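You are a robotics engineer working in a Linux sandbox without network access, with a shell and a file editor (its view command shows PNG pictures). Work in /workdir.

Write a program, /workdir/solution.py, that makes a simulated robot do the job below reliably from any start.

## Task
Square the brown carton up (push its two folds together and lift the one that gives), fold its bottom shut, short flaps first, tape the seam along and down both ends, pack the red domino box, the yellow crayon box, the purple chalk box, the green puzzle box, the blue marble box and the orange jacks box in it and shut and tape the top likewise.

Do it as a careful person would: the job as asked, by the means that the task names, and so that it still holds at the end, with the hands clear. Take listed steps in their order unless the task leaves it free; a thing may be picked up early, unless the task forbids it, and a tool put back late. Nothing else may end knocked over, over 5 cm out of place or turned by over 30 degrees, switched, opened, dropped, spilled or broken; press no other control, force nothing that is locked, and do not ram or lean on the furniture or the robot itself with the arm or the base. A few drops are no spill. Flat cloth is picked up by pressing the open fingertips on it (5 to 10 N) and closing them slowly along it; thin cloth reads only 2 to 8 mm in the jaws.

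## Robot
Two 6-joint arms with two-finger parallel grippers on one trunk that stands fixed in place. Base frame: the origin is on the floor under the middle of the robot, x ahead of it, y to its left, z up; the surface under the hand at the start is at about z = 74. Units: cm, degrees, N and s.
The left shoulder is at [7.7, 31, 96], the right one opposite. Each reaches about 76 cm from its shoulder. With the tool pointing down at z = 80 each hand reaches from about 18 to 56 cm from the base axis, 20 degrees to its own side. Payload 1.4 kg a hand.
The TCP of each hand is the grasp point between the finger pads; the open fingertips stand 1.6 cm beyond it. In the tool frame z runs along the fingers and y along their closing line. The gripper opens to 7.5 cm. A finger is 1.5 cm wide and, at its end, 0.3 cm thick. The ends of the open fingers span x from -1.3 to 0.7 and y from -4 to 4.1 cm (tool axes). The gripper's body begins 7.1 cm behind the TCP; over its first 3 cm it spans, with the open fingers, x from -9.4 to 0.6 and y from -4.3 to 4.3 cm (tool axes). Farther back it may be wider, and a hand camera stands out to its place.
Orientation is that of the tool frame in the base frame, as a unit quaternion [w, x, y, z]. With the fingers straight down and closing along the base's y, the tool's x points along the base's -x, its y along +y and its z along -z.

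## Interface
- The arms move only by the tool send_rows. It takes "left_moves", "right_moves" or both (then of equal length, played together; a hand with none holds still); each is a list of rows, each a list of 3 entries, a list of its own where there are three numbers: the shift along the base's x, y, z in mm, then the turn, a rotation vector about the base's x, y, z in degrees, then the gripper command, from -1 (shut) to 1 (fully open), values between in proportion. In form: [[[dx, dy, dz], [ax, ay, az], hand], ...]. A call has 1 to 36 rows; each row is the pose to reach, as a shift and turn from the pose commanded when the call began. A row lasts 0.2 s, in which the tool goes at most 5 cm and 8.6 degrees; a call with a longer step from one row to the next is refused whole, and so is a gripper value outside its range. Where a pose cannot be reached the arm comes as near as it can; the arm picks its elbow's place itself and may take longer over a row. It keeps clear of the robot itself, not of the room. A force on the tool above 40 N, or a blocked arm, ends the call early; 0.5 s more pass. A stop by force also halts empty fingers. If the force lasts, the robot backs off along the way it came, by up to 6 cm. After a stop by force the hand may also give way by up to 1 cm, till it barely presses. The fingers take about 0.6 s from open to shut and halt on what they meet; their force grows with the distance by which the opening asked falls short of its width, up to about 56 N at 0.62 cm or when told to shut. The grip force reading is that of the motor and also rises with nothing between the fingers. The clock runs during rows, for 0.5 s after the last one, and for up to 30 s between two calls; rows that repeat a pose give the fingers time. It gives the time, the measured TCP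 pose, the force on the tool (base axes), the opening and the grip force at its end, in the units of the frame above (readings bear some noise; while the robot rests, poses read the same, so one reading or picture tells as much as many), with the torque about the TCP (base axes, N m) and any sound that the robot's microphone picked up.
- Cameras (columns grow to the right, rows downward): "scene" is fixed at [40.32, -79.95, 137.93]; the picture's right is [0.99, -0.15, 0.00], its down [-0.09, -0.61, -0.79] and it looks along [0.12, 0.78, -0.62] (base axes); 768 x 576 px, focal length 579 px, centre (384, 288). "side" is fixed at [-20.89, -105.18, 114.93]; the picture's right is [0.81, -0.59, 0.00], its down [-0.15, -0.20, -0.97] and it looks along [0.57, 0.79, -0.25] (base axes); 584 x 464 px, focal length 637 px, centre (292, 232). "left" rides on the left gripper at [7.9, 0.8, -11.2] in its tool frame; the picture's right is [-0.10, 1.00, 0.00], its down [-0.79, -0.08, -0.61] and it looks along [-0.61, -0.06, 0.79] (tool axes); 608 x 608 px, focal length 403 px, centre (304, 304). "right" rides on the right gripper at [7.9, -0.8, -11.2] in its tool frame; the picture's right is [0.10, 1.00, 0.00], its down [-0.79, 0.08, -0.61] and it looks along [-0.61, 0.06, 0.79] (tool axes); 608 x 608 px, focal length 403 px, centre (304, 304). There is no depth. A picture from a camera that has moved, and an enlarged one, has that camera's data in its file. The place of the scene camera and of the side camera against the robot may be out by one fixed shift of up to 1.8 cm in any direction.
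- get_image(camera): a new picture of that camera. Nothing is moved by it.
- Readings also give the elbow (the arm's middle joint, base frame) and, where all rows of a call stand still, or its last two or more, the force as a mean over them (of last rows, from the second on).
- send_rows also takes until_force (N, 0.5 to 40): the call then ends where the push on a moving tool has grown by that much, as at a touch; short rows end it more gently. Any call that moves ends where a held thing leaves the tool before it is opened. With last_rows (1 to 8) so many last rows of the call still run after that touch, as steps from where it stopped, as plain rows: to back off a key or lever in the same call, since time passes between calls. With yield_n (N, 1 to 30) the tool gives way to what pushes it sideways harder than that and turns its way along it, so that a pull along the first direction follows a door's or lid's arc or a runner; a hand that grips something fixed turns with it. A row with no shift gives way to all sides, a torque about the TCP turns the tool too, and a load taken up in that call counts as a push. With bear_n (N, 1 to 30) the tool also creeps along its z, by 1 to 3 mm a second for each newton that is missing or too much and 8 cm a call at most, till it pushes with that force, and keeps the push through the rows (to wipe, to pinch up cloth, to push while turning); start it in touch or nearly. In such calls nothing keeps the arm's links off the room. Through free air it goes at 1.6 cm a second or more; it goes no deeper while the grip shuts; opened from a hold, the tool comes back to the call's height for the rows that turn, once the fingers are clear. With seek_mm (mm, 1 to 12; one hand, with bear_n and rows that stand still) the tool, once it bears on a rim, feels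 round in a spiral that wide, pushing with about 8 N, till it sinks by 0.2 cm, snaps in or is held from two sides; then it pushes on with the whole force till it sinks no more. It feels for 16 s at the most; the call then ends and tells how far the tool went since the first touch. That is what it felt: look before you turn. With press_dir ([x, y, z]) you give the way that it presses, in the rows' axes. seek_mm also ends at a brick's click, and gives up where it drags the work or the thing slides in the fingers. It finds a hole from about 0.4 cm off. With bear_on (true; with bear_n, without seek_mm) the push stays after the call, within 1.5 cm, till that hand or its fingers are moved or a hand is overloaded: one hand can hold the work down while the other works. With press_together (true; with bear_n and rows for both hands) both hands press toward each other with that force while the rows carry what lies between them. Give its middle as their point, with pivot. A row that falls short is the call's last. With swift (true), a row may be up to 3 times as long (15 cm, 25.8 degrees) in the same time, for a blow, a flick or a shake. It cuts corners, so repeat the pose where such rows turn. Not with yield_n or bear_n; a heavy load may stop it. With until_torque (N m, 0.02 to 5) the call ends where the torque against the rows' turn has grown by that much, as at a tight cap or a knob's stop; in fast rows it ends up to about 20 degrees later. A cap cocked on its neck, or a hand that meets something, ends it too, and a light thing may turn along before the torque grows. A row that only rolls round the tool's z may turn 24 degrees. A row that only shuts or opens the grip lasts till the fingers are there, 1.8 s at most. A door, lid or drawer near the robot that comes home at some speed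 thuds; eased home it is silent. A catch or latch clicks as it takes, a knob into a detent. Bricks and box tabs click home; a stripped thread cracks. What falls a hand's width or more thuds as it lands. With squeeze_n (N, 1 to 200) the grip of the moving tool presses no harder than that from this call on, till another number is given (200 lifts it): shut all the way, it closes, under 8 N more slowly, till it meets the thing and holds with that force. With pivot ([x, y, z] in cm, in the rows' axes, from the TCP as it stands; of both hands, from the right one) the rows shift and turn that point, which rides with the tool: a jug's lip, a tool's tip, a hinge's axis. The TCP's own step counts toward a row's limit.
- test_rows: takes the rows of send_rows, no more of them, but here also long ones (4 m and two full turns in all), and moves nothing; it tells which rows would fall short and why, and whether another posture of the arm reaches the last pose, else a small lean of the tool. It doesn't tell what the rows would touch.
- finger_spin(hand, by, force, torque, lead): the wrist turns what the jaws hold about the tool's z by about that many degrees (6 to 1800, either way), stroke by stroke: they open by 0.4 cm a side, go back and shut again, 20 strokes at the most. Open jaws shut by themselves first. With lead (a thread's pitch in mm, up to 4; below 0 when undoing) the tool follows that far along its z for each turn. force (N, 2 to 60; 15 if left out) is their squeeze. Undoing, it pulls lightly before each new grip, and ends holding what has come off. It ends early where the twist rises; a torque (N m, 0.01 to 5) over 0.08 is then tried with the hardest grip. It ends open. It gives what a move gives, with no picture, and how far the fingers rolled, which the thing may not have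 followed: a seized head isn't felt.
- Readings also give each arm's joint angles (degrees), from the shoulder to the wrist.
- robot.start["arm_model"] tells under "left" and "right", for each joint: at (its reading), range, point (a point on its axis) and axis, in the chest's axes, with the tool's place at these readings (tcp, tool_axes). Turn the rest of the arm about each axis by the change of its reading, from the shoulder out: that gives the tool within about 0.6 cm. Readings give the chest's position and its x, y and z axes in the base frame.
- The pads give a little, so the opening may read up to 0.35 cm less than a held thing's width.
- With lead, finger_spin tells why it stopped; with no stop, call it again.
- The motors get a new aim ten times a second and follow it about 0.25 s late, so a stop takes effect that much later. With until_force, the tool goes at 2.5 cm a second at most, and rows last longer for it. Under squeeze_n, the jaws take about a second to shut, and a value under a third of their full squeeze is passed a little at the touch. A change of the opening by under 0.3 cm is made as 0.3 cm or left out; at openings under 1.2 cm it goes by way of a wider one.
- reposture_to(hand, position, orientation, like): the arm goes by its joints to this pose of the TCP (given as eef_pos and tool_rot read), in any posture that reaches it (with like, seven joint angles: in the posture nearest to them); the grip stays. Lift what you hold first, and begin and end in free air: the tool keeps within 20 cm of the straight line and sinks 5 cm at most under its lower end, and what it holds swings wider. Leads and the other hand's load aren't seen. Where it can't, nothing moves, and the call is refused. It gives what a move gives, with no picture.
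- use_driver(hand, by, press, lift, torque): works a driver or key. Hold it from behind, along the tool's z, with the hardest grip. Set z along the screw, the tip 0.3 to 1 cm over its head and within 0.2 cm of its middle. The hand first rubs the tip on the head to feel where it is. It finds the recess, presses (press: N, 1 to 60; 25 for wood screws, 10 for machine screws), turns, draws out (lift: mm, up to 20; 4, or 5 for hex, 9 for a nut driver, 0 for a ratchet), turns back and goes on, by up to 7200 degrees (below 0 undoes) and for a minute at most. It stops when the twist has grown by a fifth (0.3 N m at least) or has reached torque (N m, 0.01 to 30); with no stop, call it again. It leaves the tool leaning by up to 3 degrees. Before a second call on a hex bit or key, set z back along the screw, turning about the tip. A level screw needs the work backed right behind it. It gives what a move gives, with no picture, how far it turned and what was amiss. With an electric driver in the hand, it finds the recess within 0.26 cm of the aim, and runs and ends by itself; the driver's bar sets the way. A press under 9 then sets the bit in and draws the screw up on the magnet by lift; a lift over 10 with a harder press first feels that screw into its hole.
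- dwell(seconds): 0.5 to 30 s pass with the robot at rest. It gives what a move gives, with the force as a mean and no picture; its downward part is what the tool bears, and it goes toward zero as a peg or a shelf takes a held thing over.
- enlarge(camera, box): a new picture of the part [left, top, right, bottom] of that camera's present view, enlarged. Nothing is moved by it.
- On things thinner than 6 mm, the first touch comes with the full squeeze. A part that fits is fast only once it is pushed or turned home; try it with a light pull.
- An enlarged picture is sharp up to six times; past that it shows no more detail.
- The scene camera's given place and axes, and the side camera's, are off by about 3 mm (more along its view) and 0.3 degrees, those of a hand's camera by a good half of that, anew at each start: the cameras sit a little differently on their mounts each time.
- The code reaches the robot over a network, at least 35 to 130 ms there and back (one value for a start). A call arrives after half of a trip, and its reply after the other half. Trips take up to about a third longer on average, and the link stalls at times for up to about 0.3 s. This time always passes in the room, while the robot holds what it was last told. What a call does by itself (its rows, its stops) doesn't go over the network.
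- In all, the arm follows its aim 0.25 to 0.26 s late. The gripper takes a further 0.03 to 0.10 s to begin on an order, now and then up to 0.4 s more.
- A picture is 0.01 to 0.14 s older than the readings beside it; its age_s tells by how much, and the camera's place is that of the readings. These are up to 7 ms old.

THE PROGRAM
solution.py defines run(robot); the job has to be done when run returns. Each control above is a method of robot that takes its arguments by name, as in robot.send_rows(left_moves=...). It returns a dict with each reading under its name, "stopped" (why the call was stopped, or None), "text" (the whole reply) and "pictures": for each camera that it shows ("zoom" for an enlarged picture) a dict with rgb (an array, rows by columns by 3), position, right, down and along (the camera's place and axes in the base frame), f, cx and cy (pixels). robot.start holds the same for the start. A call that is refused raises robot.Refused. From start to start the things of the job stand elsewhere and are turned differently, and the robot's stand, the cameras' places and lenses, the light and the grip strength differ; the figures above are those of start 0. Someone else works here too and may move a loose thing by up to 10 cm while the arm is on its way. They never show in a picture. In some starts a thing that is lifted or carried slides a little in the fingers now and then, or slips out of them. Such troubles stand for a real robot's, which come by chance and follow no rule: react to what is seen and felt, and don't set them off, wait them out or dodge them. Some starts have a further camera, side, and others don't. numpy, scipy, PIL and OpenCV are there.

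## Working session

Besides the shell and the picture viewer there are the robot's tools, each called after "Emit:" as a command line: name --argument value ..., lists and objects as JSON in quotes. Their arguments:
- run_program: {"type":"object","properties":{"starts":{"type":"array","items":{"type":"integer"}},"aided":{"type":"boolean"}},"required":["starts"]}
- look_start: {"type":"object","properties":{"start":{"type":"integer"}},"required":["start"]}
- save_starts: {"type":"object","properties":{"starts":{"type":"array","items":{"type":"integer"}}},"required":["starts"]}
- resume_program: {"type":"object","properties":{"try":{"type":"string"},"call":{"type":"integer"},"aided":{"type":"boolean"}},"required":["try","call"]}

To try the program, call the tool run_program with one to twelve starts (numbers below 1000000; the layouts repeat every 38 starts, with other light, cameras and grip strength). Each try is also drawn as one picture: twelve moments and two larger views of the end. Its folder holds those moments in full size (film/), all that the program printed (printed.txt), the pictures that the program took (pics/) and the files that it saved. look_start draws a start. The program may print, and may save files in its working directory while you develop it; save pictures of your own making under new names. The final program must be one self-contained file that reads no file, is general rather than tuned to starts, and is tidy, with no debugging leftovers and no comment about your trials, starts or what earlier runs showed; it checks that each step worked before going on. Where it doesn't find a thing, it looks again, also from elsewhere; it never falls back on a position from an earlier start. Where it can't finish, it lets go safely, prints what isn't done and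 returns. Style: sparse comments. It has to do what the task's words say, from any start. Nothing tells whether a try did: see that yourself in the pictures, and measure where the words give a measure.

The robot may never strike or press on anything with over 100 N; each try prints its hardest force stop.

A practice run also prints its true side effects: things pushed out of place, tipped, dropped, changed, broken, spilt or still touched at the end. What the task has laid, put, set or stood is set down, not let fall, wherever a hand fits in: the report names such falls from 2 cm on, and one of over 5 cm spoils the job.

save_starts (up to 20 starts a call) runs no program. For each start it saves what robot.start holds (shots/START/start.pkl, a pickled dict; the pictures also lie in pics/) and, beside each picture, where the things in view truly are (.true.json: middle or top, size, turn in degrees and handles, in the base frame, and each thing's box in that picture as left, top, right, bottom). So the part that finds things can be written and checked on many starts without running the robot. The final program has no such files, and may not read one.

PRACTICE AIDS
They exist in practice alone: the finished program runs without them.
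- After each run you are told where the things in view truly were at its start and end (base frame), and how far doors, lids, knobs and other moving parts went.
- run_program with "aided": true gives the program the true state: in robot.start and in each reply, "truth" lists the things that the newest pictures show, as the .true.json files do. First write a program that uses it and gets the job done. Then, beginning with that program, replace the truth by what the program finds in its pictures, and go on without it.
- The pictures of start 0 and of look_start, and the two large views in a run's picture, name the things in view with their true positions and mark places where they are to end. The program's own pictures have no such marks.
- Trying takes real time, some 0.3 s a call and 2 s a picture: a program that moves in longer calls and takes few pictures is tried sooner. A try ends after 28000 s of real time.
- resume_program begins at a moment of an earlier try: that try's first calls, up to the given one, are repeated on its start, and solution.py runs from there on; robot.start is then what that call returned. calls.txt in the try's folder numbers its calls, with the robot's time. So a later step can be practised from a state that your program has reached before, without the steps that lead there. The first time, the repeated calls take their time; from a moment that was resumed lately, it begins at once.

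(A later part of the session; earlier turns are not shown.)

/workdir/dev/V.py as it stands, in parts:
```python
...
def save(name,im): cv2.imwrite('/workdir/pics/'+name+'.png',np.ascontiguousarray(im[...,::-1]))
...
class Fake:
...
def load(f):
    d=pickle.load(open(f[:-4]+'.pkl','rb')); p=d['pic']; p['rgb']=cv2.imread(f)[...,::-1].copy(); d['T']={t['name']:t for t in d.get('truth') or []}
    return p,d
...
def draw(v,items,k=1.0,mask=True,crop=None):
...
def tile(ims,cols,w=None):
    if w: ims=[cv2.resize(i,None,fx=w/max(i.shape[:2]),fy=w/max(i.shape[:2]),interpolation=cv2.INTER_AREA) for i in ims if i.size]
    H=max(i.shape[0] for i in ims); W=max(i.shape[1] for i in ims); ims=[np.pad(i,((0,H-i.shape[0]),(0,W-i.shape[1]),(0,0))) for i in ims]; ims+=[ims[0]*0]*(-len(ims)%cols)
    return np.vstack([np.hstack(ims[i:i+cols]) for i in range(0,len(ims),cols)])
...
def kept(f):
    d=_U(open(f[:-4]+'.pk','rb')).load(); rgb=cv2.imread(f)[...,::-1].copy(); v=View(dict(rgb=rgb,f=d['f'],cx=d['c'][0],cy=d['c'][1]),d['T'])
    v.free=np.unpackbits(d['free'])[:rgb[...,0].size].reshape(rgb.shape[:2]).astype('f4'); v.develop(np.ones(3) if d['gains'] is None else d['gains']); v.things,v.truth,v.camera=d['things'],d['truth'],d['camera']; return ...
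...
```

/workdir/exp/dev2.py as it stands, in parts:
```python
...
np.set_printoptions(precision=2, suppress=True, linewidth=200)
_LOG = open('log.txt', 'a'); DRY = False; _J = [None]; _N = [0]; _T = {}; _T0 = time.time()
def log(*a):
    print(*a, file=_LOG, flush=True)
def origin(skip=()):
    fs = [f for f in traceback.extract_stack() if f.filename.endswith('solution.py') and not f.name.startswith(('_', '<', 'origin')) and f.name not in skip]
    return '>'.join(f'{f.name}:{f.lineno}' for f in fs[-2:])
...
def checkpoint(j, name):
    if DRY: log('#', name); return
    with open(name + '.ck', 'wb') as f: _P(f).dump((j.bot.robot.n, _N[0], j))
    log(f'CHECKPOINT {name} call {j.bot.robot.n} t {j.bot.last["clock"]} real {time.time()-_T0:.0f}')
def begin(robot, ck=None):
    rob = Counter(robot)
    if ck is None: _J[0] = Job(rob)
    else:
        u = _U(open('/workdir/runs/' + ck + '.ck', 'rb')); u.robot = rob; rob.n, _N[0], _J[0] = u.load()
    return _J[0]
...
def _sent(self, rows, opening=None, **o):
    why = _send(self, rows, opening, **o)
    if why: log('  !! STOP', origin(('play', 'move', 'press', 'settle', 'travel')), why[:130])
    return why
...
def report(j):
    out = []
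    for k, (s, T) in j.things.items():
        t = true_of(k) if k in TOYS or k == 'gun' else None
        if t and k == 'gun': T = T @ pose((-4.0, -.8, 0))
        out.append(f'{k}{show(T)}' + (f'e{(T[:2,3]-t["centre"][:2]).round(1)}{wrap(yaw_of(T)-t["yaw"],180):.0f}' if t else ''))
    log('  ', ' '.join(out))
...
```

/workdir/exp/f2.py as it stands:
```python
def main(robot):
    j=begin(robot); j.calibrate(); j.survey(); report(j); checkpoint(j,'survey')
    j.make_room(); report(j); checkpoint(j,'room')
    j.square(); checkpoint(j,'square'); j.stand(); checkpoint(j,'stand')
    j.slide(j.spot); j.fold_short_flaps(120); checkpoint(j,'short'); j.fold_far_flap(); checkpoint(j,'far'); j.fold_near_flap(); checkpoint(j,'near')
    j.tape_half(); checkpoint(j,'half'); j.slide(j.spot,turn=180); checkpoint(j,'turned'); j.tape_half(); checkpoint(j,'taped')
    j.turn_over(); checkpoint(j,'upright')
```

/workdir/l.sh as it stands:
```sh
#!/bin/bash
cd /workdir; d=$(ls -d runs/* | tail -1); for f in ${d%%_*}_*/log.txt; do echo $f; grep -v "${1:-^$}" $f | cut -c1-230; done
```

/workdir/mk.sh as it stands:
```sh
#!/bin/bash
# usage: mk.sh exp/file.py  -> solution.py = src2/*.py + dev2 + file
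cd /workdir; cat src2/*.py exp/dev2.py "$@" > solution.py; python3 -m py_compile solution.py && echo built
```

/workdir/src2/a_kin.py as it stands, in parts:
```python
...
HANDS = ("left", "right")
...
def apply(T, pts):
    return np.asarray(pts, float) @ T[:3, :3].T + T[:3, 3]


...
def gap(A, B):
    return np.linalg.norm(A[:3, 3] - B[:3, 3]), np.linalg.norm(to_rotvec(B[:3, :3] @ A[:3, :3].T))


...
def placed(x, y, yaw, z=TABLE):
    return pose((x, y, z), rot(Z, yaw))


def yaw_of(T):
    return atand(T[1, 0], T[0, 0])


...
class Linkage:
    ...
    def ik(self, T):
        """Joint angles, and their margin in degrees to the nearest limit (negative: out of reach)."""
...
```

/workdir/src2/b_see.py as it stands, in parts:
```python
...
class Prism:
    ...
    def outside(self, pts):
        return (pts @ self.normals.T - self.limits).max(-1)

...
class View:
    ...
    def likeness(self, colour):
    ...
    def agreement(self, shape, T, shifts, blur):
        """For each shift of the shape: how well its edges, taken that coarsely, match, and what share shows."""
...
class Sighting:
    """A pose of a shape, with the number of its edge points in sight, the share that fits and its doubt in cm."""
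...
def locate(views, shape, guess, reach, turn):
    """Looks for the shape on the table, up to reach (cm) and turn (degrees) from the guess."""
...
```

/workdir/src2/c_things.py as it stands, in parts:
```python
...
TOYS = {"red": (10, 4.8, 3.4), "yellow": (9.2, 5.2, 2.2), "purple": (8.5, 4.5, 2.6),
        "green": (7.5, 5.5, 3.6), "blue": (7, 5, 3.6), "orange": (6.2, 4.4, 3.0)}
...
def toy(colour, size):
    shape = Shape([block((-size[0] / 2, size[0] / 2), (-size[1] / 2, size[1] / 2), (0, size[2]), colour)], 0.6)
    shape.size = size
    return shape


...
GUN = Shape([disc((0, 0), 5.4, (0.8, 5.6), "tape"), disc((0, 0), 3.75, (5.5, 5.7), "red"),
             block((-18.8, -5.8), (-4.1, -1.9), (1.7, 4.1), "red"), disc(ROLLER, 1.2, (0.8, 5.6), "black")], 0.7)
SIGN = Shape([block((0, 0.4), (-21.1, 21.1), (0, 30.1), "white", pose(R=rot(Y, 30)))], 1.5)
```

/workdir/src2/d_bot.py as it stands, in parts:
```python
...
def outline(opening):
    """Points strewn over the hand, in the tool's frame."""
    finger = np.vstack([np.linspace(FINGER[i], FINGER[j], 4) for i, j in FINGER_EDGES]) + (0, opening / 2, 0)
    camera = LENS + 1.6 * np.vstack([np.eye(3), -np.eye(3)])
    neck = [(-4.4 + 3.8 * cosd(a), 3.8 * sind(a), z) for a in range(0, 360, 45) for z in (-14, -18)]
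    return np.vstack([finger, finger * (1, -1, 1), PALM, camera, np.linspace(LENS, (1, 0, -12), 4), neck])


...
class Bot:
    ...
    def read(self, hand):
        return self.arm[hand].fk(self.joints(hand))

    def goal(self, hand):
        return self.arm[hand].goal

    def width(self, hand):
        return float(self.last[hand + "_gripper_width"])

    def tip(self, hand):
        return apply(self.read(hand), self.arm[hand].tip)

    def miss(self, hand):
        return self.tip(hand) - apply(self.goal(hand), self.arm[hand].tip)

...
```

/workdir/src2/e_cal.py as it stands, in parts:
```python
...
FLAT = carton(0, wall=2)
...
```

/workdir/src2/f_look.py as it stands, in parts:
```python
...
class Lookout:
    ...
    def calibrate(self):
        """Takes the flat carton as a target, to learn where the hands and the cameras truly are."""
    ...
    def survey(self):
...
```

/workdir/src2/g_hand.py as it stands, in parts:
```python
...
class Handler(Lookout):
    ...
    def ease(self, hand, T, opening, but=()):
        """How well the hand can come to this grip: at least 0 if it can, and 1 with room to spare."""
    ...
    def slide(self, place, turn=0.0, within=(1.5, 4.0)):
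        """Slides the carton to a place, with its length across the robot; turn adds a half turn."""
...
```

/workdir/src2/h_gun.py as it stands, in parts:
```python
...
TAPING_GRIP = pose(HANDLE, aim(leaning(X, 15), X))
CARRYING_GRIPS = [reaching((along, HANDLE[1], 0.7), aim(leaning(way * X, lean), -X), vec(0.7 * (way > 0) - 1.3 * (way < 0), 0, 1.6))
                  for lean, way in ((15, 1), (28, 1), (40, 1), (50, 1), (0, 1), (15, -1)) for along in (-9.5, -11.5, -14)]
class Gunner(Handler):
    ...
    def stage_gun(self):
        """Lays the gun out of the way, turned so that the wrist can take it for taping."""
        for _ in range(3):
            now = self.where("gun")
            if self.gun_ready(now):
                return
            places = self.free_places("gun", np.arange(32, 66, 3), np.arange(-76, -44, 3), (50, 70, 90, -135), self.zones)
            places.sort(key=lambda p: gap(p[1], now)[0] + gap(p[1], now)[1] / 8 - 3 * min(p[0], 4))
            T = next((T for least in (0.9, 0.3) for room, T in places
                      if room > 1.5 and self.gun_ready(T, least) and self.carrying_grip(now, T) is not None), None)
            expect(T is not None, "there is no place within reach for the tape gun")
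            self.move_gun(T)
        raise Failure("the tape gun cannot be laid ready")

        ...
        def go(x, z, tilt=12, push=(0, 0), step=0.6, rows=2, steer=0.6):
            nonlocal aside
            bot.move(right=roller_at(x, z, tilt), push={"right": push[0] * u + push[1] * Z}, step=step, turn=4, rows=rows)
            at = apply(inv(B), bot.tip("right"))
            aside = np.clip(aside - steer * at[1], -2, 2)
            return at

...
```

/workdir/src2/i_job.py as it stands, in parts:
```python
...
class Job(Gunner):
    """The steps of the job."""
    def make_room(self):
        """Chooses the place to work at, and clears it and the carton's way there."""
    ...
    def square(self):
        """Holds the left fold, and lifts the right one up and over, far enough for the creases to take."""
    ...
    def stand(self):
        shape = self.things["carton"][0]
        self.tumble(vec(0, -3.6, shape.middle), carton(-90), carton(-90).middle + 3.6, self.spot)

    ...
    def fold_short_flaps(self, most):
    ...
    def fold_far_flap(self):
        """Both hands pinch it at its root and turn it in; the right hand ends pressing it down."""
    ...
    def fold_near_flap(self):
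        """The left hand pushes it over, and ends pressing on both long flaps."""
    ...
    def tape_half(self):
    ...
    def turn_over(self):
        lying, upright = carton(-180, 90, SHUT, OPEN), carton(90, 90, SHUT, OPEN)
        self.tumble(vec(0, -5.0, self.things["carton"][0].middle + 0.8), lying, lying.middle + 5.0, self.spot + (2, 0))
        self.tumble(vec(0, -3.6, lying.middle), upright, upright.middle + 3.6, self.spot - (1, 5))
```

```bash
cd /workdir; cat > /tmp/t1.py <<'E'
exec(open('/workdir/dev/V.py').read())
W=pickle.load(open('/workdir/dev/worlds.pkl','rb'))
j=Job(Fake(pickle.load(open('/workdir/shots/8/start.pkl','rb'))))
w=W[8]
for k,T in w.items():
    print(k,T[:3,3],round(yaw_of(T)))
    if k!='table': j.things[k]=({'carton':FLAT,'gun':GUN,'sign':SIGN}.get(k) or toy(k,TOYS[k])),T
for i,g in enumerate(CARRYING_GRIPS):
    print(i,g[:3,3],round(GUN.parts[0].outside(apply(g,outline(2.2))).min(),1), round(j.ease('right',w['gun']@g,5.5,['gun']),2), j.bot.arm['right'].ik(w['gun']@g)[0].round(), [round(j.ease('right',placed(45,-60,y)@g,5.5,['gun']),2) for y in (50,70,90,-135)])
for y in range(-180,180,20):
    print(y,[round(j.ease('right',placed(x,yy,y)@TAPING_GRIP,5.5,['gun']),2) for x,yy in ((45,-60),(52,-55),(38,-65),(55,-48))], j.bot.arm['right'].ik(placed(45,-60,y)@TAPING_GRIP)[0].round())
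E
python3 /tmp/t1.py; cat exp/gun.py | head -80
```

```text
carton [ 42.95 -26.92  74.  ] -92
sign [ 68.27 -16.67  74.  ] 1
red [41.5 15.8 74. ] -13
yellow [42.1  4.5 74. ] 111
purple [69.  16.5 74. ] -173
green [57.2 28.9 74. ] 40
blue [37.2 27.4 74. ] -57
orange [59.5  2.6 74. ] -144
gun [ 54.96 -51.94  74.  ] 1
table [ 29. -23.  74.] 0
0 [-9.24 -3.    2.43] 0.2 1.0 [-32.  52.  78.  37.  82. -33.] [np.float64(-19.82), np.float64(-40.95), np.float64(-56.99), np.float64(0.68)]
1 [-11.24  -3.     2.43] 1.5 1.0 [-34.  49.  85.  34.  82. -34.] [np.float64(-22.24), np.float64(-46.66), np.float64(-65.38), np.float64(0.4)]
2 [-13.74  -3.     2.43] 3.2 1.0 [-36.  45.  92.  31.  81. -36.] [np.float64(-25.85), np.float64(-54.24), np.float64(-76.14), np.float64(-10.3)]
3 [-9.63 -3.    2.44] 1.3 1.0 [-35.  44.  96.  17.  74. -33.] [np.float64(-28.3), np.float64(-60.19), np.float64(-84.47), np.float64(-25.43)]
4 [-11.63  -3.     2.44] 2.9 1.0 [-37.  41. 101.  15.  73. -35.] [np.float64(-32.11), np.float64(-66.88), np.float64(-93.45), np.float64(-26.06)]
5 [-14.13  -3.     2.44] 5.0 1.0 [-39.  38. 107.  13.  72. -37.] [np.float64(-37.38), np.float64(-75.6), np.float64(-104.9), np.float64(-27.11)]
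6 [-9.99 -3.    2.38] 2.5 1.0 [-39.  40. 110.  -2.  66. -32.] [np.float64(-38.86), np.float64(-79.12), np.float64(-109.28), np.float64(-32.26)]
7 [-11.99  -3.     2.38] 4.4 1.0 [-40.  38. 114.  -4.  65. -34.] [np.float64(-43.79), np.float64(-86.52), np.float64(-118.67), np.float64(-36.58)]
8 [-14.49  -3.     2.38] 6.8 1.0 [-43.  35. 119.  -5.  63. -37.] [np.float64(-50.4), np.float64(-96.07), np.float64(-130.59), np.float64(-45.35)]
9 [-10.28  -3.     2.26] 3.0 0.69 [-41.  39. 119. -19.  59. -30.] [np.float64(-49.67), np.float64(-95.23), np.float64(-128.85), np.float64(-44.41)]
10 [-12.28  -3.     2.26] 5.0 0.69 [-43.  38. 122. -20.  58. -32.] [np.float64(-55.36), np.float64(-103.05), np.float64(-138.49), np.float64(-51.68)]
11 [-14.78  -3.     2.26] 7.5 0.69 [-46.  35. 127. -21.  56. -35.] [np.float64(-62.85), np.float64(-113.09), np.float64(-150.68), np.float64(-61.09)]
12 [-8.8 -3.   2.3] -0.9 0.16 [-29.  68.  48.  64.  90. -30.] [np.float64(-13.87), np.float64(-21.35), np.float64(-26.0), 1.0]
13 [-10.8  -3.    2.3] 0.2 1.0 [-30.  63.  59.  58.  90. -32.] [np.float64(-14.61), np.float64(-25.74), np.float64(-33.53), 1.0]
14 [-13.3  -3.    2.3] 1.5 1.0 [-32.  57.  70.  53.  90. -33.] [np.float64(-16.15), np.float64(-31.74), np.float64(-43.29), np.float64(0.14)]
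15 [-10.34  -3.     2.58] -0.8 -33.34 [-28.  87.  14.  92.  97. -28.] [np.float64(-11.84), np.float64(0.0), np.float64(-21.08), 1.0]
16 [-12.34  -3.     2.58] -0.2 -23.84 [-29.  82.  24.  87.  97. -29.] [np.float64(-11.35), np.float64(-12.31), np.float64(-22.79), np.float64(0.57)]
17 [-14.84  -3.     2.58] 0.9 -15.66 [-30.  70.  49.  74.  98. -31.] [np.float64(-11.37), np.float64(-17.04), np.float64(-24.81), np.float64(-0.26)]
-180 [np.float64(-85.89), np.float64(-113.62), np.float64(-63.29), np.float64(-119.77)] [-26.  88.  14.  92.  96. -25.]
-160 [np.float64(-58.88), np.float64(-90.11), np.float64(-32.64), np.float64(-100.14)] [-22.  88.  14.  90. 100. -41.]
-140 [np.float64(-24.48), np.float64(-58.35), 1.0, np.float64(-71.64)] [-18.  87.  14.  87. 103. -57.]
-120 [1.0, np.float64(-20.39), 1.0, np.float64(-35.99)] [-17.  59.  70.  54. 105. -76.]
-100 [1.0, np.float64(-0.35), np.float64(0.83), np.float64(-0.42)] [-18.  46.  96.  36. 105. -98.]
-80 [np.float64(-16.3), np.float64(-0.31), np.float64(-29.54), np.float64(-0.39)] [ -22.   37.  115.   20.  103. -123.]
-60 [np.float64(-44.72), np.float64(-32.47), np.float64(-59.56), np.float64(-20.96)] [ -31.   31.  126.   10.   97. -152.]
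-40 [np.float64(-71.42), np.float64(-61.15), np.float64(-56.35), np.float64(-49.03)] [-42.  30. 128.   7.  90. 178.]
-20 [np.float64(-42.91), np.float64(-56.29), np.float64(-28.93), np.float64(-68.03)] [-51.  34. 120.  13.  82. 150.]
0 [np.float64(-17.42), np.float64(-29.84), np.float64(0.5), np.float64(-40.5)] [-56.  42. 104.  26.  78. 124.]
20 [1.0, np.float64(0.34), 1.0, np.float64(-15.69)] [-58.  54.  80.  42.  75. 102.]
40 [np.float64(-9.5), np.float64(0.08), np.float64(-18.83), 1.0] [-57.  72.  44.  66.  75.  82.]
60 [np.float64(-46.29), np.float64(-47.71), np.float64(-52.3), np.float64(-30.94)] [-55.  87.  14.  85.  76.  65.]
80 [np.float64(-76.45), np.float64(-81.62), np.float64(-78.15), np.float64(-67.43)] [-51.  88.  14.  89.  79.  48.]
100 [np.float64(-98.16), np.float64(-107.75), np.float64(-94.99), np.float64(-97.02)] [-46.  88.  14.  91.  82.  33.]
120 [np.float64(-110.28), np.float64(-124.61), np.float64(-101.99), np.float64(-117.87)] [-41.  88.  14.  93.  85.  19.]
140 [np.float64(-112.25), np.float64(-131.33), np.float64(-98.86), np.float64(-128.88)] [-36.  88.  14.  93.  89.   4.]
160 [np.float64(-103.98), np.float64(-127.6), np.float64(-85.75), np.float64(-129.52)] [-30.  88.  14.  93.  93. -10.]
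ROLLER=vec(15.0,-5.8,2.9)
def gun_frame(b,guess):
    T={**alltruth(b),**truth(b.robot.get_image(camera='right'))}; g=T.get('red tape gun')
    if DRY or not g: log('  no gun'); return guess
    log('  GUN',g['centre'],g['yaw'],g.get('tilt'))
    return pose((*g['centre'][:2],TABLE),rot(Z,g['yaw']))
def pick_gun(b):
    b.jaws(right=7.5); b.swing(right=[shifted(b.goal('right'),vec(-3,-12,4)),pose((42,-52,93),rot(Z,-30)@DOWN)]); G=G0=gun_frame(b,pose((53.3,-58.1,74),rot(Z,-13))); a=b.arm['right']; first=pose((-5,-2,2.3),DOWN)
    b.jaws(right=7.5); b.swing(right=shifted(G@first,7*Z)); b.settle('right')
    b.move(right=G@first,step=1.5); b.settle('right',tries=1); b.jaws(right=0,squeeze=200,rows=5); a.weight,a.centre=4.5,vec(-9,2,0)
    T=pose((44,-57,76.4),rot(Z,-120)@DOWN)
    b.move(right=[shifted(b.goal('right'),4*Z),shifted(T,4*Z)]); a.weight=0; b.move(right=T,step=1); b.jaws(right=7.5); b.move(right=shifted(T,8*Z))
    G=gun_frame(b,T@inv(first)); hold=pose((-4.5,-1.9,2.1),aim(-Z*cosd(15)+X*sind(15),X))
    b.swing(right=shifted(G@hold,Z*7)); b.settle('right'); b.move(right=G@hold,step=1.5); b.settle('right',tries=1); b.jaws(right=0,rows=5)
    if not DRY: hold=inv(gun_frame(b,G))@b.read('right')
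    a.weight,a.centre,a.tip=4.5,apply(inv(hold),(4,0,2.9)),apply(inv(hold),ROLLER)
    b.move(right=shifted(b.goal('right'),Z*8),step=1.5); return hold,G0
def gun_pose(B,hold,x,z,phi,y=0):
    s=-B[:3,0]; a=-Z*cosd(phi)+s*sind(phi); c=-np.cross(s,Z)
    R=np.column_stack([a,np.cross(c,a),c]); return pose(apply(B,(x,y,z))-R@ROLLER,R)@hold
def gunlog(b,B,hold,tag,full=True):
    G=inv(B)@b.read('right')@inv(hold); T=alltruth(b) if full else {}; c=T.get('brown carton'); f=flaps(T)
    log(f"{tag} {apply(G,ROLLER).round(1)} phi {atand(-G[0,0],-G[2,0]):.0f} F{b.force('right').round(0)}",c and (c['centre'],c['yaw'],c['tilt']) or '',*[v for k,v in f.items() if k in('fbf','bbf')],*[k for k in T if 'tape' in k and k!='red tape gun'],
        *[l for l in b.last['text'].split('\n') if not l.startswith(('left','right','clock','chest','stops'))])
    return apply(G,ROLLER)
def heard(b): return ' '.join(l[7:] for l in b.last['text'].split('\n') if l.startswith('heard'))
def strip(b,B,hold,shift=True):
    u,v=B[:3,0],B[:3,1]; S=dict(y=0.0)
    def at(): return apply(inv(B)@b.read('right')@inv(hold),ROLLER)
    def go(x,z,phi=12,fx=0,fz=0,tag='',full=False,step=.6,rows=2,fix=.6):
        b.move(right=gun_pose(B,hold,x,z,phi,S['y']),push={'right':fx*u+fz*Z},step=step,turn=4,rows=rows); r=at(); S['y']=np.clip(S['y']-fix*r[1],-2,2)
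        T=alltruth(b) if full else {}; c=T.get('brown carton'); f=flaps(T)
        if tag: log(f"{tag} to {x:.1f},{z:.1f} f {fx:.1f},{fz:.1f} -> {r.round(1)} y {S['y']:.1f}",heard(b),c and (c['centre'],c['yaw'],c['tilt']) or '',*[v for k,v in f.items() if k in('fbf','bbf')])
        return r
    V=lambda t,x=0,cams=('side',): snap(b,t,apply(B,(x,0,0)),r=14,cams=cams)
    go(17,4,step=2,fix=0); go(8.5,4,step=2,fix=0); b.settle('right'); z=3.0
    for k in range(12):
        r=go(8.5,z,fix=0)
        if r[2]-z>.6 or (DRY and k>3): break
        z-=.4
    z0=r[2]
    go(8.5,4,step=1.5,fix=0); go(15,4,step=2,fix=0); go(15,z0-7.5,step=2,fix=0); b.settle('right')
    r=go(12,z0-7.5,12,-1); r=go(r[0],z0-7.5,12,-3,tag='on')
    for z in (-7.5,-5.5,-3.5,-2): r=go(r[0],z0+z,12,-5,1.,tag='up')
    x0=r[0]
    go(x0-.3,z0-.8,12,-5,0,tag='edge'); go(x0-.8,z0+.2,12,-1,0,tag='over'); r=go(x0-2,z0+.2,12,0,0,tag='over')
    go(x0-2,z0,12,-1.5,-5,tag='press',rows=3); z=z0
    for x in (7.5,5.5,4): r=go(x,z,15,-2,-7,tag='top'); z=np.clip(r[2],z0-1,z0+.5)
    if shift:
        T=b.goal('left'); b.move(left=shifted(T,2*Z),push={'left':0*Z},step=.6); b.move(left=shifted(T,2*Z-5.5*u)); b.move(left=shifted(T,-5.5*u),push={'left':-12*Z},step=.6)
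    for x in (2,0,-2): r=go(x,z,25,-2,-7,tag='top',full=x==2); z=np.clip(r[2],z0-1,z0+.5)
    for phi in (40,48,54,60,66):
        go(-2,z,phi,0,-5,tag=f'tilt{phi}')
        if 'snap' in heard(b): break
    go(-2,z+3,phi,0,0,tag='lift',fix=0); go(8,z+9,30,0,0,tag='away',step=2,fix=0); V('strip',4)
def couple(b,B,z,a0,a1,wall,half,off):
    """turn the carton clockwise from a0 to a1 by a fingertip on each of two opposite walls"""
    c=apply(B,(0,0,z)); u=B[:3,0]
    def P(h,a,out=0,up=0):
        s=side_of(h); n=s*rot(Z,wall-a)@-u; t=np.cross(n,Z)*(-1); p=c+n*(half+.5+out)-t*off+Z*up
        return eased(h,tipat(p,aim(-Z*cosd(30)-s*Y*sind(30)+X*.1,-X)))
    both=lambda *a,**k: {h:P(h,*a,**k) for h in HANDS}
    b.swing(**{h:P(h,a0,2.5,6) for h in HANDS}); b.move(**both(a0,2.5)); b.settle(*HANDS); b.move(**both(a0),step=1)
    for a in np.linspace(a0,a1,5)[1:]:
        b.move(**{h:[P(h,k) for k in np.linspace(a-(a1-a0)/4,a,4)[1:]] for h in HANDS},step=1); N=box_frame(b); log('  turn',a,N[:3,3],round(atand(N[1,0],N[0,0])),b.miss('left'),b.miss('right'))
    b.move(**both(a1,2.5),step=1); b.move(**both(a1,3,6))
```

```bash
cd /workdir; sed -i 's/(50, 70, 90, -135), self.zones)/(10, 22, 35, -110, -125), self.zones)/' src2/h_gun.py; ./mk.sh exp/f2.py; timeout 550 python3 dev/dry.py 8,4 -v -f -l -e
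```

```text
built
8: 9s calls 307 rows 1857 pics 41 {'square:1552>raise_fold:1585': np.float64(12.3), 'square:1552>raise_fold:1592': np.float64(11.0), 'main:1899>fold_near_flap:1742': np.float64(10.4), 'main:1899>fold_near_flap:1746': np.float64(15.5), 'strip:1476>hold_down:1756': np.float64(12.0)}{}
   carton(42.9,-26.9,-92) sign(68.4,-16.6,2) gun(54.9,-51.9,1) red(41.6,15.9,-13) yellow(42.1,4.6,-69) purple(69.0,16.6,7) green(57.3,29.1,40) blue(37.2,27.6,-57) orange(59.5,2.7,36)
# survey
  took right gun (54.9,-51.9,1)
  put (50.0,-58.0,22)
  took left yellow (42.1,4.6,-69)
  put (54.0,14.0,90)
  !! ROOM take:1112 right -1.1
  !! ROOM take:1122 right -1.4
  !! ROOM take:1132 right -1.0
  took right orange (59.5,2.7,36)
  put (36.0,8.0,-20)
# room
  !! ROOM approach:1252 left -3.8
# square
# stand
# short
# far
# near
  took right gun (50.0,-58.0,22)
# half
# turned
# taped
# upright
4: 7s calls 306 rows 1833 pics 44 {'square:1552>raise_fold:1585': np.float64(12.3), 'square:1552>raise_fold:1592': np.float64(11.0), 'main:1899>fold_near_flap:1742': np.float64(10.4), 'main:1899>fold_near_flap:1746': np.float64(15.5), 'strip:1476>hold_down:1756': np.float64(12.0)}{}
   carton(48.5,-30.5,-68) sign(71.1,-28.5,2) gun(58.3,-64.0,2) red(50.8,-1.3,10) yellow(57.6,18.9,9) purple(33.6,-0.5,-52) green(45.2,10.9,-105) blue(34.8,20.5,56) orange(66.3,1.5,79)
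# survey
  took right gun (58.3,-64.0,2)
  put (50.0,-61.0,22)
  took left purple (33.6,-0.5,-52)
  put (30.0,8.0,-20)
  took left red (50.8,-1.3,10)
  put (48.0,29.0,20)
# room
# square
# stand
# short
# far
# near
  took right gun (50.0,-61.0,22)
# half
# turned
# taped
# upright
```

Emit:
run_program --starts '[8]' --aided true

```text
start 8: the program ran to its end; ended at 149 s after 104 calls; force stops 0; side effects: none; picture: runs/049_start8/film.png
truly, at the start (base frame, cm): brown carton middle [43.2, -19.4, 74.2], turned -92.0 degrees; red domino box middle [41.5, 15.8, 75.7], turned -13.0 degrees; brown carton inside top [39.2, -19.3, 81.8], turned -92.0 degrees; yellow crayon box middle [42.1, 4.5, 75.1], turned 111.0 degrees; purple chalk box middle [69.0, 16.5, 75.3], turned -173.0 degrees; green puzzle box middle [57.2, 28.9, 75.8], turned 40.0 degrees; blue marble box middle [37.2, 27.4, 75.8], turned -57.0 degrees; orange jacks box middle [59.5, 2.6, 75.5], turned -144.0 degrees; brown carton left bottom flap middle [35.3, -15.7, 74.8], turned to 0.0 degrees (shut 90.0, open 0.0); brown carton front bottom flap middle [34.8, -19.1, 74.2], turned to 0.0 degrees (shut 90.0, open 0.0); brown carton left wall middle [43.3, -15.9, 74.8], turned to 2.0 degrees (shut 90.0, open 0.0); brown carton back bottom flap middle [34.3, -34.1, 75.1], turned to 0.0 degrees (shut 90.0, open 0.0); brown carton back wall middle [42.7, -34.4, 75.1], turned to 178.0 degrees (shut 90.0, open 0.0); brown carton left top flap middle [51.3, -16.2, 74.8], turned to 0.0 degrees (shut 90.0, open 0.0); brown carton front top flap middle [51.6, -19.7, 74.2], turned to 0.0 degrees (shut 90.0, open 0.0); brown carton right bottom flap middle [34.6, -37.7, 74.4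], turned to -0.0 degrees (shut 90.0, open 0.0)
truly, at the end (base frame, cm): brown carton middle [43.2, -19.4, 74.2], turned -92.0 degrees; red domino box middle [41.5, 15.8, 75.7], turned -13.0 degrees; brown carton inside top [39.2, -19.3, 81.8], turned -92.0 degrees; yellow crayon box middle [42.1, 4.5, 75.1], turned 111.0 degrees; purple chalk box middle [69.0, 16.5, 75.3], turned -173.0 degrees; green puzzle box middle [57.2, 28.9, 75.8], turned 40.0 degrees; blue marble box middle [37.2, 27.4, 75.8], turned -57.0 degrees; orange jacks box middle [59.5, 2.6, 75.5], turned -144.0 degrees; brown carton right bottom flap middle [34.6, -37.7, 74.4], turned to -0.0 degrees (shut 90.0, open 0.0); brown carton back bottom flap middle [34.3, -34.1, 75.1], turned to 0.0 degrees (shut 90.0, open 0.0); brown carton right wall middle [42.6, -37.9, 74.4], turned to 2.0 degrees (shut 90.0, open 0.0); red tape gun middle [47.3, -60.4, 76.9], turned 22.0 degrees; brown carton back wall middle [42.7, -34.4, 75.1], turned to 178.0 degrees (shut 90.0, open 0.0); brown carton left bottom flap middle [35.3, -15.7, 74.8], turned to 0.0 degrees (shut 90.0, open 0.0); brown carton left wall middle [43.3, -15.9, 74.8], turned to 2.0 degrees (shut 90.0, open 0.0); brown carton right top flap middle [50.6, -38.2, 74.4], turned to -0.0 degrees (shut 90.0, open 0.0)
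truly, parts that move: brown carton left bottom flap turns from 90 (shut) to 0 (open) degrees: 0 at the start, 0 to 0 on the way, 0 at the end; brown carton front bottom flap turns from 90 (shut) to 0 (open) degrees: 0 at the start, 0 to 0 on the way, 0 at the end; brown carton left wall turns from 90 (shut) to 0 (open) degrees: 2 at the start, 2 to 2 on the way, 2 at the end; brown carton back bottom flap turns from 90 (shut) to 0 (open) degrees: 0 at the start, 0 to 0 on the way, 0 at the end; brown carton back wall turns from 90 (shut) to 0 (open) degrees: 178 at the start, 178 to 178 on the way, 178 at the end; brown carton left top flap turns from 90 (shut) to 0 (open) degrees: 0 at the start, 0 to 0 on the way, 0 at the end; brown carton front top flap turns from 90 (shut) to 0 (open) degrees: 0 at the start, 0 to 0 on the way, 0 at the end; brown carton right bottom flap turns from 90 (shut) to 0 (open) degrees: -0 at the start, -0 to -0 on the way, -0 at the end
```

```bash
cd /workdir; ./l.sh
```

```text
runs/049_start8/log.txt
  cal sllllllllrrrrrrrrs [0 1 1 1 1 1 1 2 1 1 2 3 2 3 3 2 2 0] (42.9,-26.8,-92) [-0.2  0.2  0.7  2.5  0.9  2.1] [-0.  -0.4  0.3 -0.  -0.2 -1.8]
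   carton(42.9,-26.8,-92) sign(68.2,-16.6,1) gun(53.0,-58.1,-13)e[-0.3  0. ]-0 red(41.4,16.0,-13)e[-0.1  0.2]0 yellow(42.0,4.6,-69)e[-0.1  0.1]-0 purple(69.0,16.7,7)e[0.  0.2]-0 green(57.1,29.2,40)e[-0.1  0.3]0 blue(37.1,27.5,-58)
CHECKPOINT survey call 64 t 96.5 real 67
  !! FAIL take:1112>travel:741 the left hand cannot reach [42.  4. 84.]
ABORT Failure('the left hand cannot reach [42.  4. 84.]') [('main', 1897), ('make_room', 1512), ('move_toy', 1243), ('take', 1112), ('travel', 741)]
  TRUE abort [43.2, -19.4, 74.2] yaw -92.0 tilt 0 wall 2.0 
```

```bash
cd /workdir; ls runs/049_start8/*.png | tail -12; cat > dev/ov.py <<'E'
# usage: ov.py cols width files... : overlays of the believed things
exec(open('/workdir/dev/V.py').read())
ims=[]
for f in sys.argv[3:]:
    if os.path.exists(f[:-4]+'.pk'):
        v=kept(f); im=draw(v,[t for k,t in v.things.items() if k!='sign'],1.0)
    else: im=cv2.imread(f)[...,::-1].copy()
    im=cv2.resize(im,None,fx=int(sys.argv[2])/im.shape[1],fy=int(sys.argv[2])/im.shape[1],interpolation=cv2.INTER_AREA)
    cv2.putText(im,os.path.basename(f)[:-4],(3,13),0,.42,(255,255,0),1,cv2.LINE_AA); ims.append(im)
save('a',tile(ims,int(sys.argv[1])))
E
cat > o.sh <<'E'
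#!/bin/bash
# usage: o.sh cols width n1 n2 ... (picture numbers of the last run; RUN=dir to choose)
cd /workdir; d=${RUN:-$(ls -d runs/* | tail -1)}; c=$1; w=$2; shift 2; fs=""; for n in "$@"; do fs="$fs $(ls $d/s$(printf %03d $n)_*.png)"; done; python3 dev/ov.py $c $w $fs
E
chmod +x o.sh; ./o.sh 2 480 26 27 28 29
```

```text
runs/049_start8/s018_calibrate_right.png
runs/049_start8/s019_calibrate_right.png
runs/049_start8/s020_calibrate_scene.png
runs/049_start8/s021_survey_scene.png
runs/049_start8/s022_survey_scene.png
runs/049_start8/s023_survey_right.png
runs/049_start8/s024_survey_right.png
runs/049_start8/s025_take_right.png
runs/049_start8/s026_see_gun_right.png
runs/049_start8/s027_take_left.png
runs/049_start8/s028_search_scene.png
runs/049_start8/s029_abort_snap.png
```

View /workdir/pics/a.png

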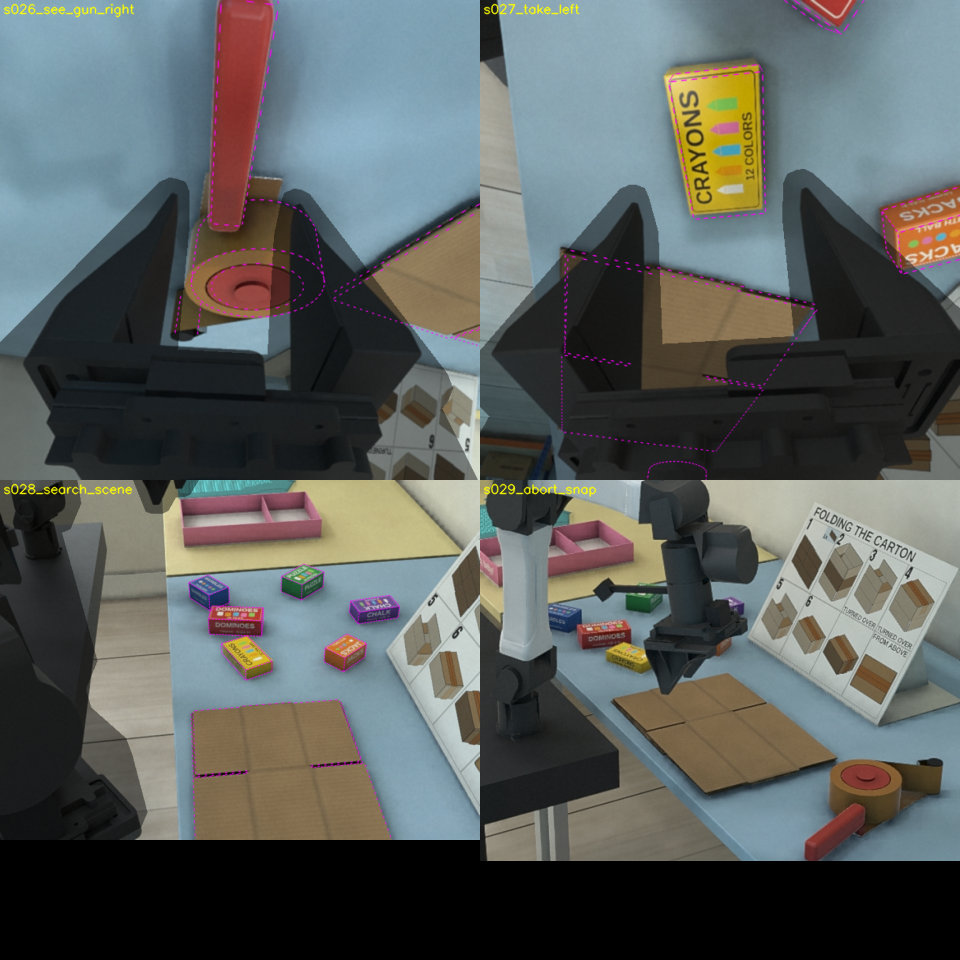

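```bash
cd /workdir; cat > /tmp/t1.py <<'E'
exec(open('/workdir/dev/V.py').read())
v=kept(glob.glob('/workdir/runs/049_start8/s027*.png')[0]); sh,T=v.things['yellow']
s=locate([v],sh,T,1.5,10); print(s.count,s.share,s.score,s.doubt,gap(s.T,T),s.T[:3,3]-T[:3,3])
s=Sighting([v],sh,T); print(s.count,s.share,s.score,s.doubt,gap(s.T,T),s.T[:3,3]-T[:3,3])
for b in (.15,.25,.35,.5,.8): print(b,v.agreement(sh,s.T,np.zeros((1,3)),b))
print(v.hsv[150:260:10,255:320:12].reshape(-1,3)[::4])
save('a',np.hstack([draw(v,[(sh,s.T)],2,crop=30),draw(v,[(sh,s.T)],2,crop=30)*0]))
im=(v.likeness('yellow')*255).astype('u1'); save('a',np.hstack([draw(v,[(sh,s.T)],1)[40:320,180:400],np.dstack([im]*3)[40:320,180:400]]))
E
python3 /tmp/t1.py
```

```text
65 0.9230769230769231 0.6595643 0.0970144548257762 (np.float64(0.19609312701547574), np.float64(0.005630561077960006)) [-0.19 -0.05  0.  ]
65 0.9230769230769231 0.65792984 0.0969099900737134 (np.float64(0.19562493258257013), np.float64(0.0031147051752166885)) [-0.19 -0.05  0.  ]
0.15 (array([0.54], dtype=float32), array([1.], dtype=float32))
0.25 (array([0.51], dtype=float32), array([1.], dtype=float32))
0.35 (array([0.66], dtype=float32), array([1.], dtype=float32))
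0.5 (array([0.92], dtype=float32), array([1.], dtype=float32))
0.8 (array([0.9], dtype=float32), array([1.], dtype=float32))
[[ 48.57   0.73   0.85]
 [ 49.75   0.86   0.81]
 [ 49.27   0.75   0.82]
 [ 49.67   0.93   0.76]
 [ 31.56   0.57   0.78]
 [ 46.12   0.73   0.17]
 [ 47.53   0.93   0.5 ]
 [190.08   0.53   0.68]
 [ 49.7    0.89   0.82]
 [ 50.15   0.59   0.69]
 [ 49.67   0.92   0.76]
 [ 50.26   0.82   0.8 ]
 [191.59   0.21   0.45]
 [ 50.24   0.87   0.75]
 [ 50.2    0.71   0.58]
 [198.9    0.23   0.54]
 [ 49.99   0.82   0.76]]
```

View /workdir/pics/a.png

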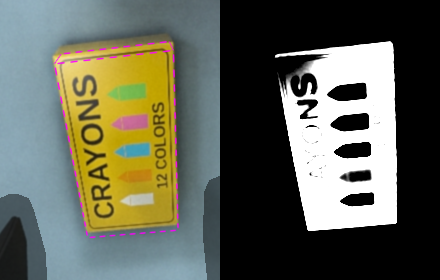

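```bash
cd /workdir; tail -22 runs/049_start8/calls.txt | cut -c1-330; ls runs/049_start8 | grep -v "^s0"
```

```text
83 123.0 s send_rows
84 123.9 s send_rows
85 125.5 s send_rows
86 127.3 s send_rows
87 128.4 s dwell
88 128.5 s get_image
89 129.8 s send_rows
90 132.4 s send_rows
91 133.4 s send_rows
92 134.6 s dwell
93 134.7 s get_image
94 135.7 s send_rows
95 136.7 s send_rows
96 137.8 s send_rows
97 138.8 s send_rows
98 140.2 s send_rows
99 141.6 s send_rows
100 144.3 s send_rows
101 148.0 s send_rows
102 148.1 s enlarge
103 149.2 s send_rows
104 149.3 s enlarge
calls.txt
film
film.png
log.txt
pics
printed.txt
solution.py
survey.ck
```

```bash
cd /workdir; python3 - <<'E'
s=open('exp/dev2.py').read()
s=s.replace("""    if why: log('  !! STOP'""","""    if not DRY:
        print(self.robot.n, origin(('play', 'move', 'press')), *[f"{h[0]} {self.tip(h).round(1)} e{self.miss(h).round(1)} r{gap(self.read(h), self.goal(h))[1]:.0f} w{self.width(h)}" + (f" p{self.arm[h].push.round(0)}" if np.any(self.arm[h].push) else '') for h in HANDS if h in rows or np.any(self.arm[h].push)], *[l for l in self.last['text'].splitlines() if l.startswith('heard')], file=_TR, flush=True)
    if why: log('  !! STOP'""")
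s=s.replace("DRY = False;","_TR = open('trace.txt', 'a'); DRY = False;")
open('exp/dev2.py','w').write(s)
E
cat > t.sh <<'E'
#!/bin/bash
# usage: t.sh from to : trace lines of the last run
cd /workdir; d=${RUN:-$(ls -d runs/* | tail -1)}; awk -v a=$1 -v b=$2 '$1>=a && $1<=b' $d/trace.txt | sed 's/  */ /g; s/\[ /[/g; s/ \]/]/g' | cut -c1-220
E
chmod +x t.sh
cat > exp/f3.py <<'E'
STEPS=[('survey',lambda j:(j.calibrate(),j.survey(),report(j))),('room',lambda j:(j.make_room(),report(j))),('square',lambda j:j.square()),('stand',lambda j:j.stand()),
 ('short',lambda j:(j.slide(j.spot),j.fold_short_flaps(120))),('far',lambda j:j.fold_far_flap()),('near',lambda j:j.fold_near_flap()),('half',lambda j:j.tape_half()),
 ('turned',lambda j:j.slide(j.spot,turn=180)),('taped',lambda j:j.tape_half()),('upright',lambda j:j.turn_over())]
def main(robot):
    j=begin(robot,FROM); names=[n for n,_ in STEPS]
    for name,f in STEPS[names.index(FROM.split('/')[1])+1 if FROM else 0:names.index(TO)+1]: f(j); checkpoint(j,name)
E
cat > go.sh <<'E'
#!/bin/bash
# usage: go.sh FROM|- TO [file]
cd /workdir; f=$([ "$1" = - ] && echo None || echo "'$1'"); echo "FROM,TO=$f,'$2'" > /tmp/fromto.py; ./mk.sh ${3:-exp/f3.py} /tmp/fromto.py
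[ "$1" != - ] && grep "CHECKPOINT ${1#*/} " runs/${1%/*}/log.txt
E
chmod +x go.sh; ./go.sh 049_start8/survey upright
```

```text
built
CHECKPOINT survey call 64 t 96.5 real 67
```

Emit:
resume_program --try "049_start8" --call 64 --aided true

```text
start 8: the program ran to its end; ended at 167 s after 51 calls; force stops 0; side effects: none; picture: runs/050_start8/film.png
truly, at the start (base frame, cm): brown carton middle [43.2, -19.4, 74.2], turned -92.0 degrees; red domino box middle [41.5, 15.8, 75.7], turned -13.0 degrees; brown carton inside top [39.2, -19.3, 81.8], turned -92.0 degrees; yellow crayon box middle [42.1, 4.5, 75.1], turned 111.0 degrees; purple chalk box middle [69.0, 16.5, 75.3], turned -173.0 degrees; green puzzle box middle [57.2, 28.9, 75.8], turned 40.0 degrees; blue marble box middle [37.2, 27.4, 75.8], turned -57.0 degrees; orange jacks box middle [59.5, 2.6, 75.5], turned -144.0 degrees; brown carton left bottom flap middle [35.3, -15.7, 74.8], turned to 0.0 degrees (shut 90.0, open 0.0); brown carton front bottom flap middle [34.8, -19.1, 74.2], turned to 0.0 degrees (shut 90.0, open 0.0); brown carton left wall middle [43.3, -15.9, 74.8], turned to 2.0 degrees (shut 90.0, open 0.0); brown carton back bottom flap middle [34.3, -34.1, 75.1], turned to 0.0 degrees (shut 90.0, open 0.0); brown carton back wall middle [42.7, -34.4, 75.1], turned to 178.0 degrees (shut 90.0, open 0.0); brown carton left top flap middle [51.3, -16.2, 74.8], turned to 0.0 degrees (shut 90.0, open 0.0); brown carton front top flap middle [51.6, -19.7, 74.2], turned to 0.0 degrees (shut 90.0, open 0.0); brown carton right bottom flap middle [34.6, -37.7, 74.4], turned to -0.0 degrees (shut 90.0, open 0.0)
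truly, at the end (base frame, cm): brown carton middle [43.2, -19.4, 74.2], turned -92.0 degrees; red domino box middle [41.5, 15.8, 75.7], turned -13.0 degrees; brown carton inside top [39.2, -19.3, 81.8], turned -92.0 degrees; yellow crayon box middle [43.6, 6.2, 75.1], turned 155.0 degrees; purple chalk box middle [69.0, 16.5, 75.3], turned -173.0 degrees; green puzzle box middle [57.2, 28.9, 75.8], turned 40.0 degrees; blue marble box middle [37.2, 27.4, 75.8], turned -57.0 degrees; orange jacks box middle [59.5, 2.6, 75.5], turned -144.0 degrees; brown carton left wall middle [43.3, -15.9, 74.8], turned to 2.0 degrees (shut 90.0, open 0.0); brown carton left bottom flap middle [35.3, -15.7, 74.8], turned to 0.0 degrees (shut 90.0, open 0.0); brown carton left top flap middle [51.3, -16.2, 74.8], turned to 0.0 degrees (shut 90.0, open 0.0); brown carton front bottom flap middle [34.8, -19.1, 74.2], turned to 0.0 degrees (shut 90.0, open 0.0); brown carton front top flap middle [51.6, -19.7, 74.2], turned to 0.0 degrees (shut 90.0, open 0.0); brown carton right bottom flap middle [34.6, -37.7, 74.4], turned to -0.0 degrees (shut 90.0, open 0.0); brown carton back bottom flap middle [34.3, -34.1, 75.1], turned to 0.0 degrees (shut 90.0, open 0.0); brown carton right wall middle [42.6, -37.9, 74.4], turned to 2.0 degrees (shut 90.0, open 0.0)
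truly, parts that move: brown carton left bottom flap turns from 90 (shut) to 0 (open) degrees: 0 at the start, 0 to 0 on the way, 0 at the end; brown carton front bottom flap turns from 90 (shut) to 0 (open) degrees: 0 at the start, 0 to 0 on the way, 0 at the end; brown carton left wall turns from 90 (shut) to 0 (open) degrees: 2 at the start, 2 to 2 on the way, 2 at the end; brown carton back bottom flap turns from 90 (shut) to 0 (open) degrees: 0 at the start, 0 to 0 on the way, 0 at the end; brown carton back wall turns from 90 (shut) to 0 (open) degrees: 178 at the start, 178 to 178 on the way, 178 at the end; brown carton left top flap turns from 90 (shut) to 0 (open) degrees: 0 at the start, 0 to 0 on the way, 0 at the end; brown carton front top flap turns from 90 (shut) to 0 (open) degrees: 0 at the start, 0 to 0 on the way, 0 at the end; brown carton right bottom flap turns from 90 (shut) to 0 (open) degrees: -0 at the start, -0 to -0 on the way, -0 at the end
```

```bash
cd /workdir; ./l.sh; ./t.sh 65 110
```

```text
runs/050_start8/log.txt
  !! FAIL take:1109>plan:1238 the yellow box has moved
  !! STOP move_toy:1246>put:1157 stopped in row 15 (left hand): the held thing left the tool; the commanded pose is now the measured one
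  !! FAIL put:1157>travel:770 stopped in row 15 (left hand): the held thing left the tool; the commanded pose is now the measured 
ABORT Failure('stopped in row 15 (left hand): the held thing left the tool; the commanded pose is now the measured one') [('main', 1902), ('<lambda>', 1897), ('make_room', 1512), ('move_toy', 1246), ('put', 1157), ('travel', 770),
  TRUE abort [43.2, -19.4, 74.2] yaw -92.0 tilt 0 wall 2.0 
65 take:1111>jaws:716 r [30.4 -54.1 96.9] e[0. 0.3 0.1] r1 w5.5
66 take:1112>travel:770 r [44.9 -58.2 82.7] e[-0. 0.2 -0.1] r1 w5.5
69 move_gun:1379>take:1122 r [45.4 -57.7 78.7] e[-0.2 0.6 -0.1] r1 w5.5
70 take:1123>settle:709 r [45.7 -58.7 78.5] e[0.1 -0.4 -0.3] r1 w5.5
71 take:1123>settle:709 r [45.5 -58.3 78.5] e[-0.1 -0. -0.4] r0 w5.5
72 take:1123>settle:709 r [45.5 -58.1 78.7] e[-0.1 0.2 -0.1] r1 w5.5
73 move_gun:1379>take:1124 r [46.1 -58.5 75.2] e[0. -0.1 0.3] r1 w5.5
74 take:1125>settle:709 r [46. -58.6 74.7] e[0. -0.3 -0.1] r1 w5.5
75 take:1127>jaws:716 r [46. -58.6 74.7] e[-0. -0.3 -0.2] r1 w2.18
76 move_gun:1379>take:1132 r [46.2 -58.5 77.9] e[0.2 -0.2 -0.5] r1 w2.18
77 put:1157>travel:770 r [41.3 -64.8 79.6] e[0.2 0. 0.4] r1 w2.18
78 put:1158>release:1143 r [41.1 -64.6 76.4] e[-0. 0.2 0.2] r1 w2.18
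79 release:1144>settle:709 r [41.2 -64.8 76.1] e[0.1 0. -0.1] r1 w2.18
80 put:1158>release:1145 r [41.1 -64.9 74.9] e[0. -0. 0.2] r1 w2.18
81 put:1158>release:1147 r [41. -64.9 74.8] e[-0.1 -0.1 0.1] r1 w2.18 p[-0. -0. -1.]
82 put:1158>release:1148 r [41. -64.9 74.8] e[-0.1 -0.1 0.1] r1 w2.18
83 release:1149>jaws:716 r [40.7 -64.3 74.7] e[-0.4 0.6 0.] r2 w5.44
84 move_gun:1380>put:1159 r [40.2 -65. 81.6] e[-0.1 0.1 -1.] r1 w5.48
87 take:1111>jaws:716 l [30.8 16.1 100.4] e[-0.4 0.3 0.1] r1 w7.5
88 take:1112>travel:770 l [41.9 5.2 81.8] e[-0. 0.3 -0.6] r1 w7.5
89 take:1113>settle:709 l [42. 4.7 82.6] e[0. -0.2 0.2] r1 w7.5
92 move_toy:1243>take:1122 l [41.5 4.6 78.5] e[0. -0.3 0.1] r1 w7.5
93 take:1123>settle:709 l [42. 4.8 78.1] e[0.5 -0.1 -0.3] r1 w7.5
94 take:1123>settle:709 l [41.3 5.1 78.1] e[-0.1 0.2 -0.3] r1 w7.5
95 take:1123>settle:709 l [41.4 4.6 78.2] e[-0. -0.3 -0.2] r1 w7.5
96 move_toy:1243>take:1124 l [41.7 4.2 75.] e[0.2 -0.7 0.6] r2 w7.5
97 move_toy:1243>take:1135 l [41.5 4.5 82.5] e[0.1 -0.5 0.1] r1 w7.5
98 stand_back:793>travel:770 l [30.9 16. 100.5] e[-0.3 0.1 0.2] r1 w7.5
99 stand_back:793>travel:770 r [20.1 -54.1 100.5] e[0.1 0.2 0.1] r0 w5.48
101 stand_back:793>travel:770 r [20.1 -54.1 100.5] e[0.1 0.3 0.1] r0 w5.48
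102 take:1111>jaws:716 l [30.8 16. 100.5] e[-0.3 0.1 0.2] r1 w7.5
103 take:1112>travel:770 l [42. 4.7 82.2] e[0.1 -0.1 -0.2] r1 w7.5
104 take:1113>settle:709 l [41.9 5.1 82.5] e[-0. 0.3 0.1] r1 w7.5
107 move_toy:1243>take:1122 l [41.5 5.3 78.6] e[0. 0.3 0.2] r1 w7.5
108 take:1123>settle:709 l [41.4 5. 77.8] e[-0.1 -0. -0.6] r1 w7.5
109 take:1123>settle:709 l [41.5 5.1 78.5] e[-0. 0. 0.1] r0 w7.5
110 move_toy:1243>take:1124 l [41.8 4.9 74.8] e[0.3 -0.1 0.4] r1 w7.5
```

```bash
cd /workdir; ./t.sh 111 130; ls runs/050_start8/film | head -20
```

```text
111 take:1125>settle:709 l [41.2 5.2 74.1] e[-0.3 0.2 -0.3] r1 w7.5
112 take:1127>jaws:716 l [41.1 5.2 74.1] e[-0.4 0.2 -0.3] r1 w5.16
113 move_toy:1243>take:1132 l [41.6 5. 77.5] e[0. -0. -0.4] r1 w5.16
114 put:1157>travel:770 l [43.2 7.2 83.5] e[0. 0. 0.] r0 w3.4
00_0s.png
01_12s.png
02_24s.png
03_43s.png
04_61s.png
05_74s.png
06_92s.png
07_104s.png
08_118s.png
09_139s.png
10_154s.png
11_167s.png
```

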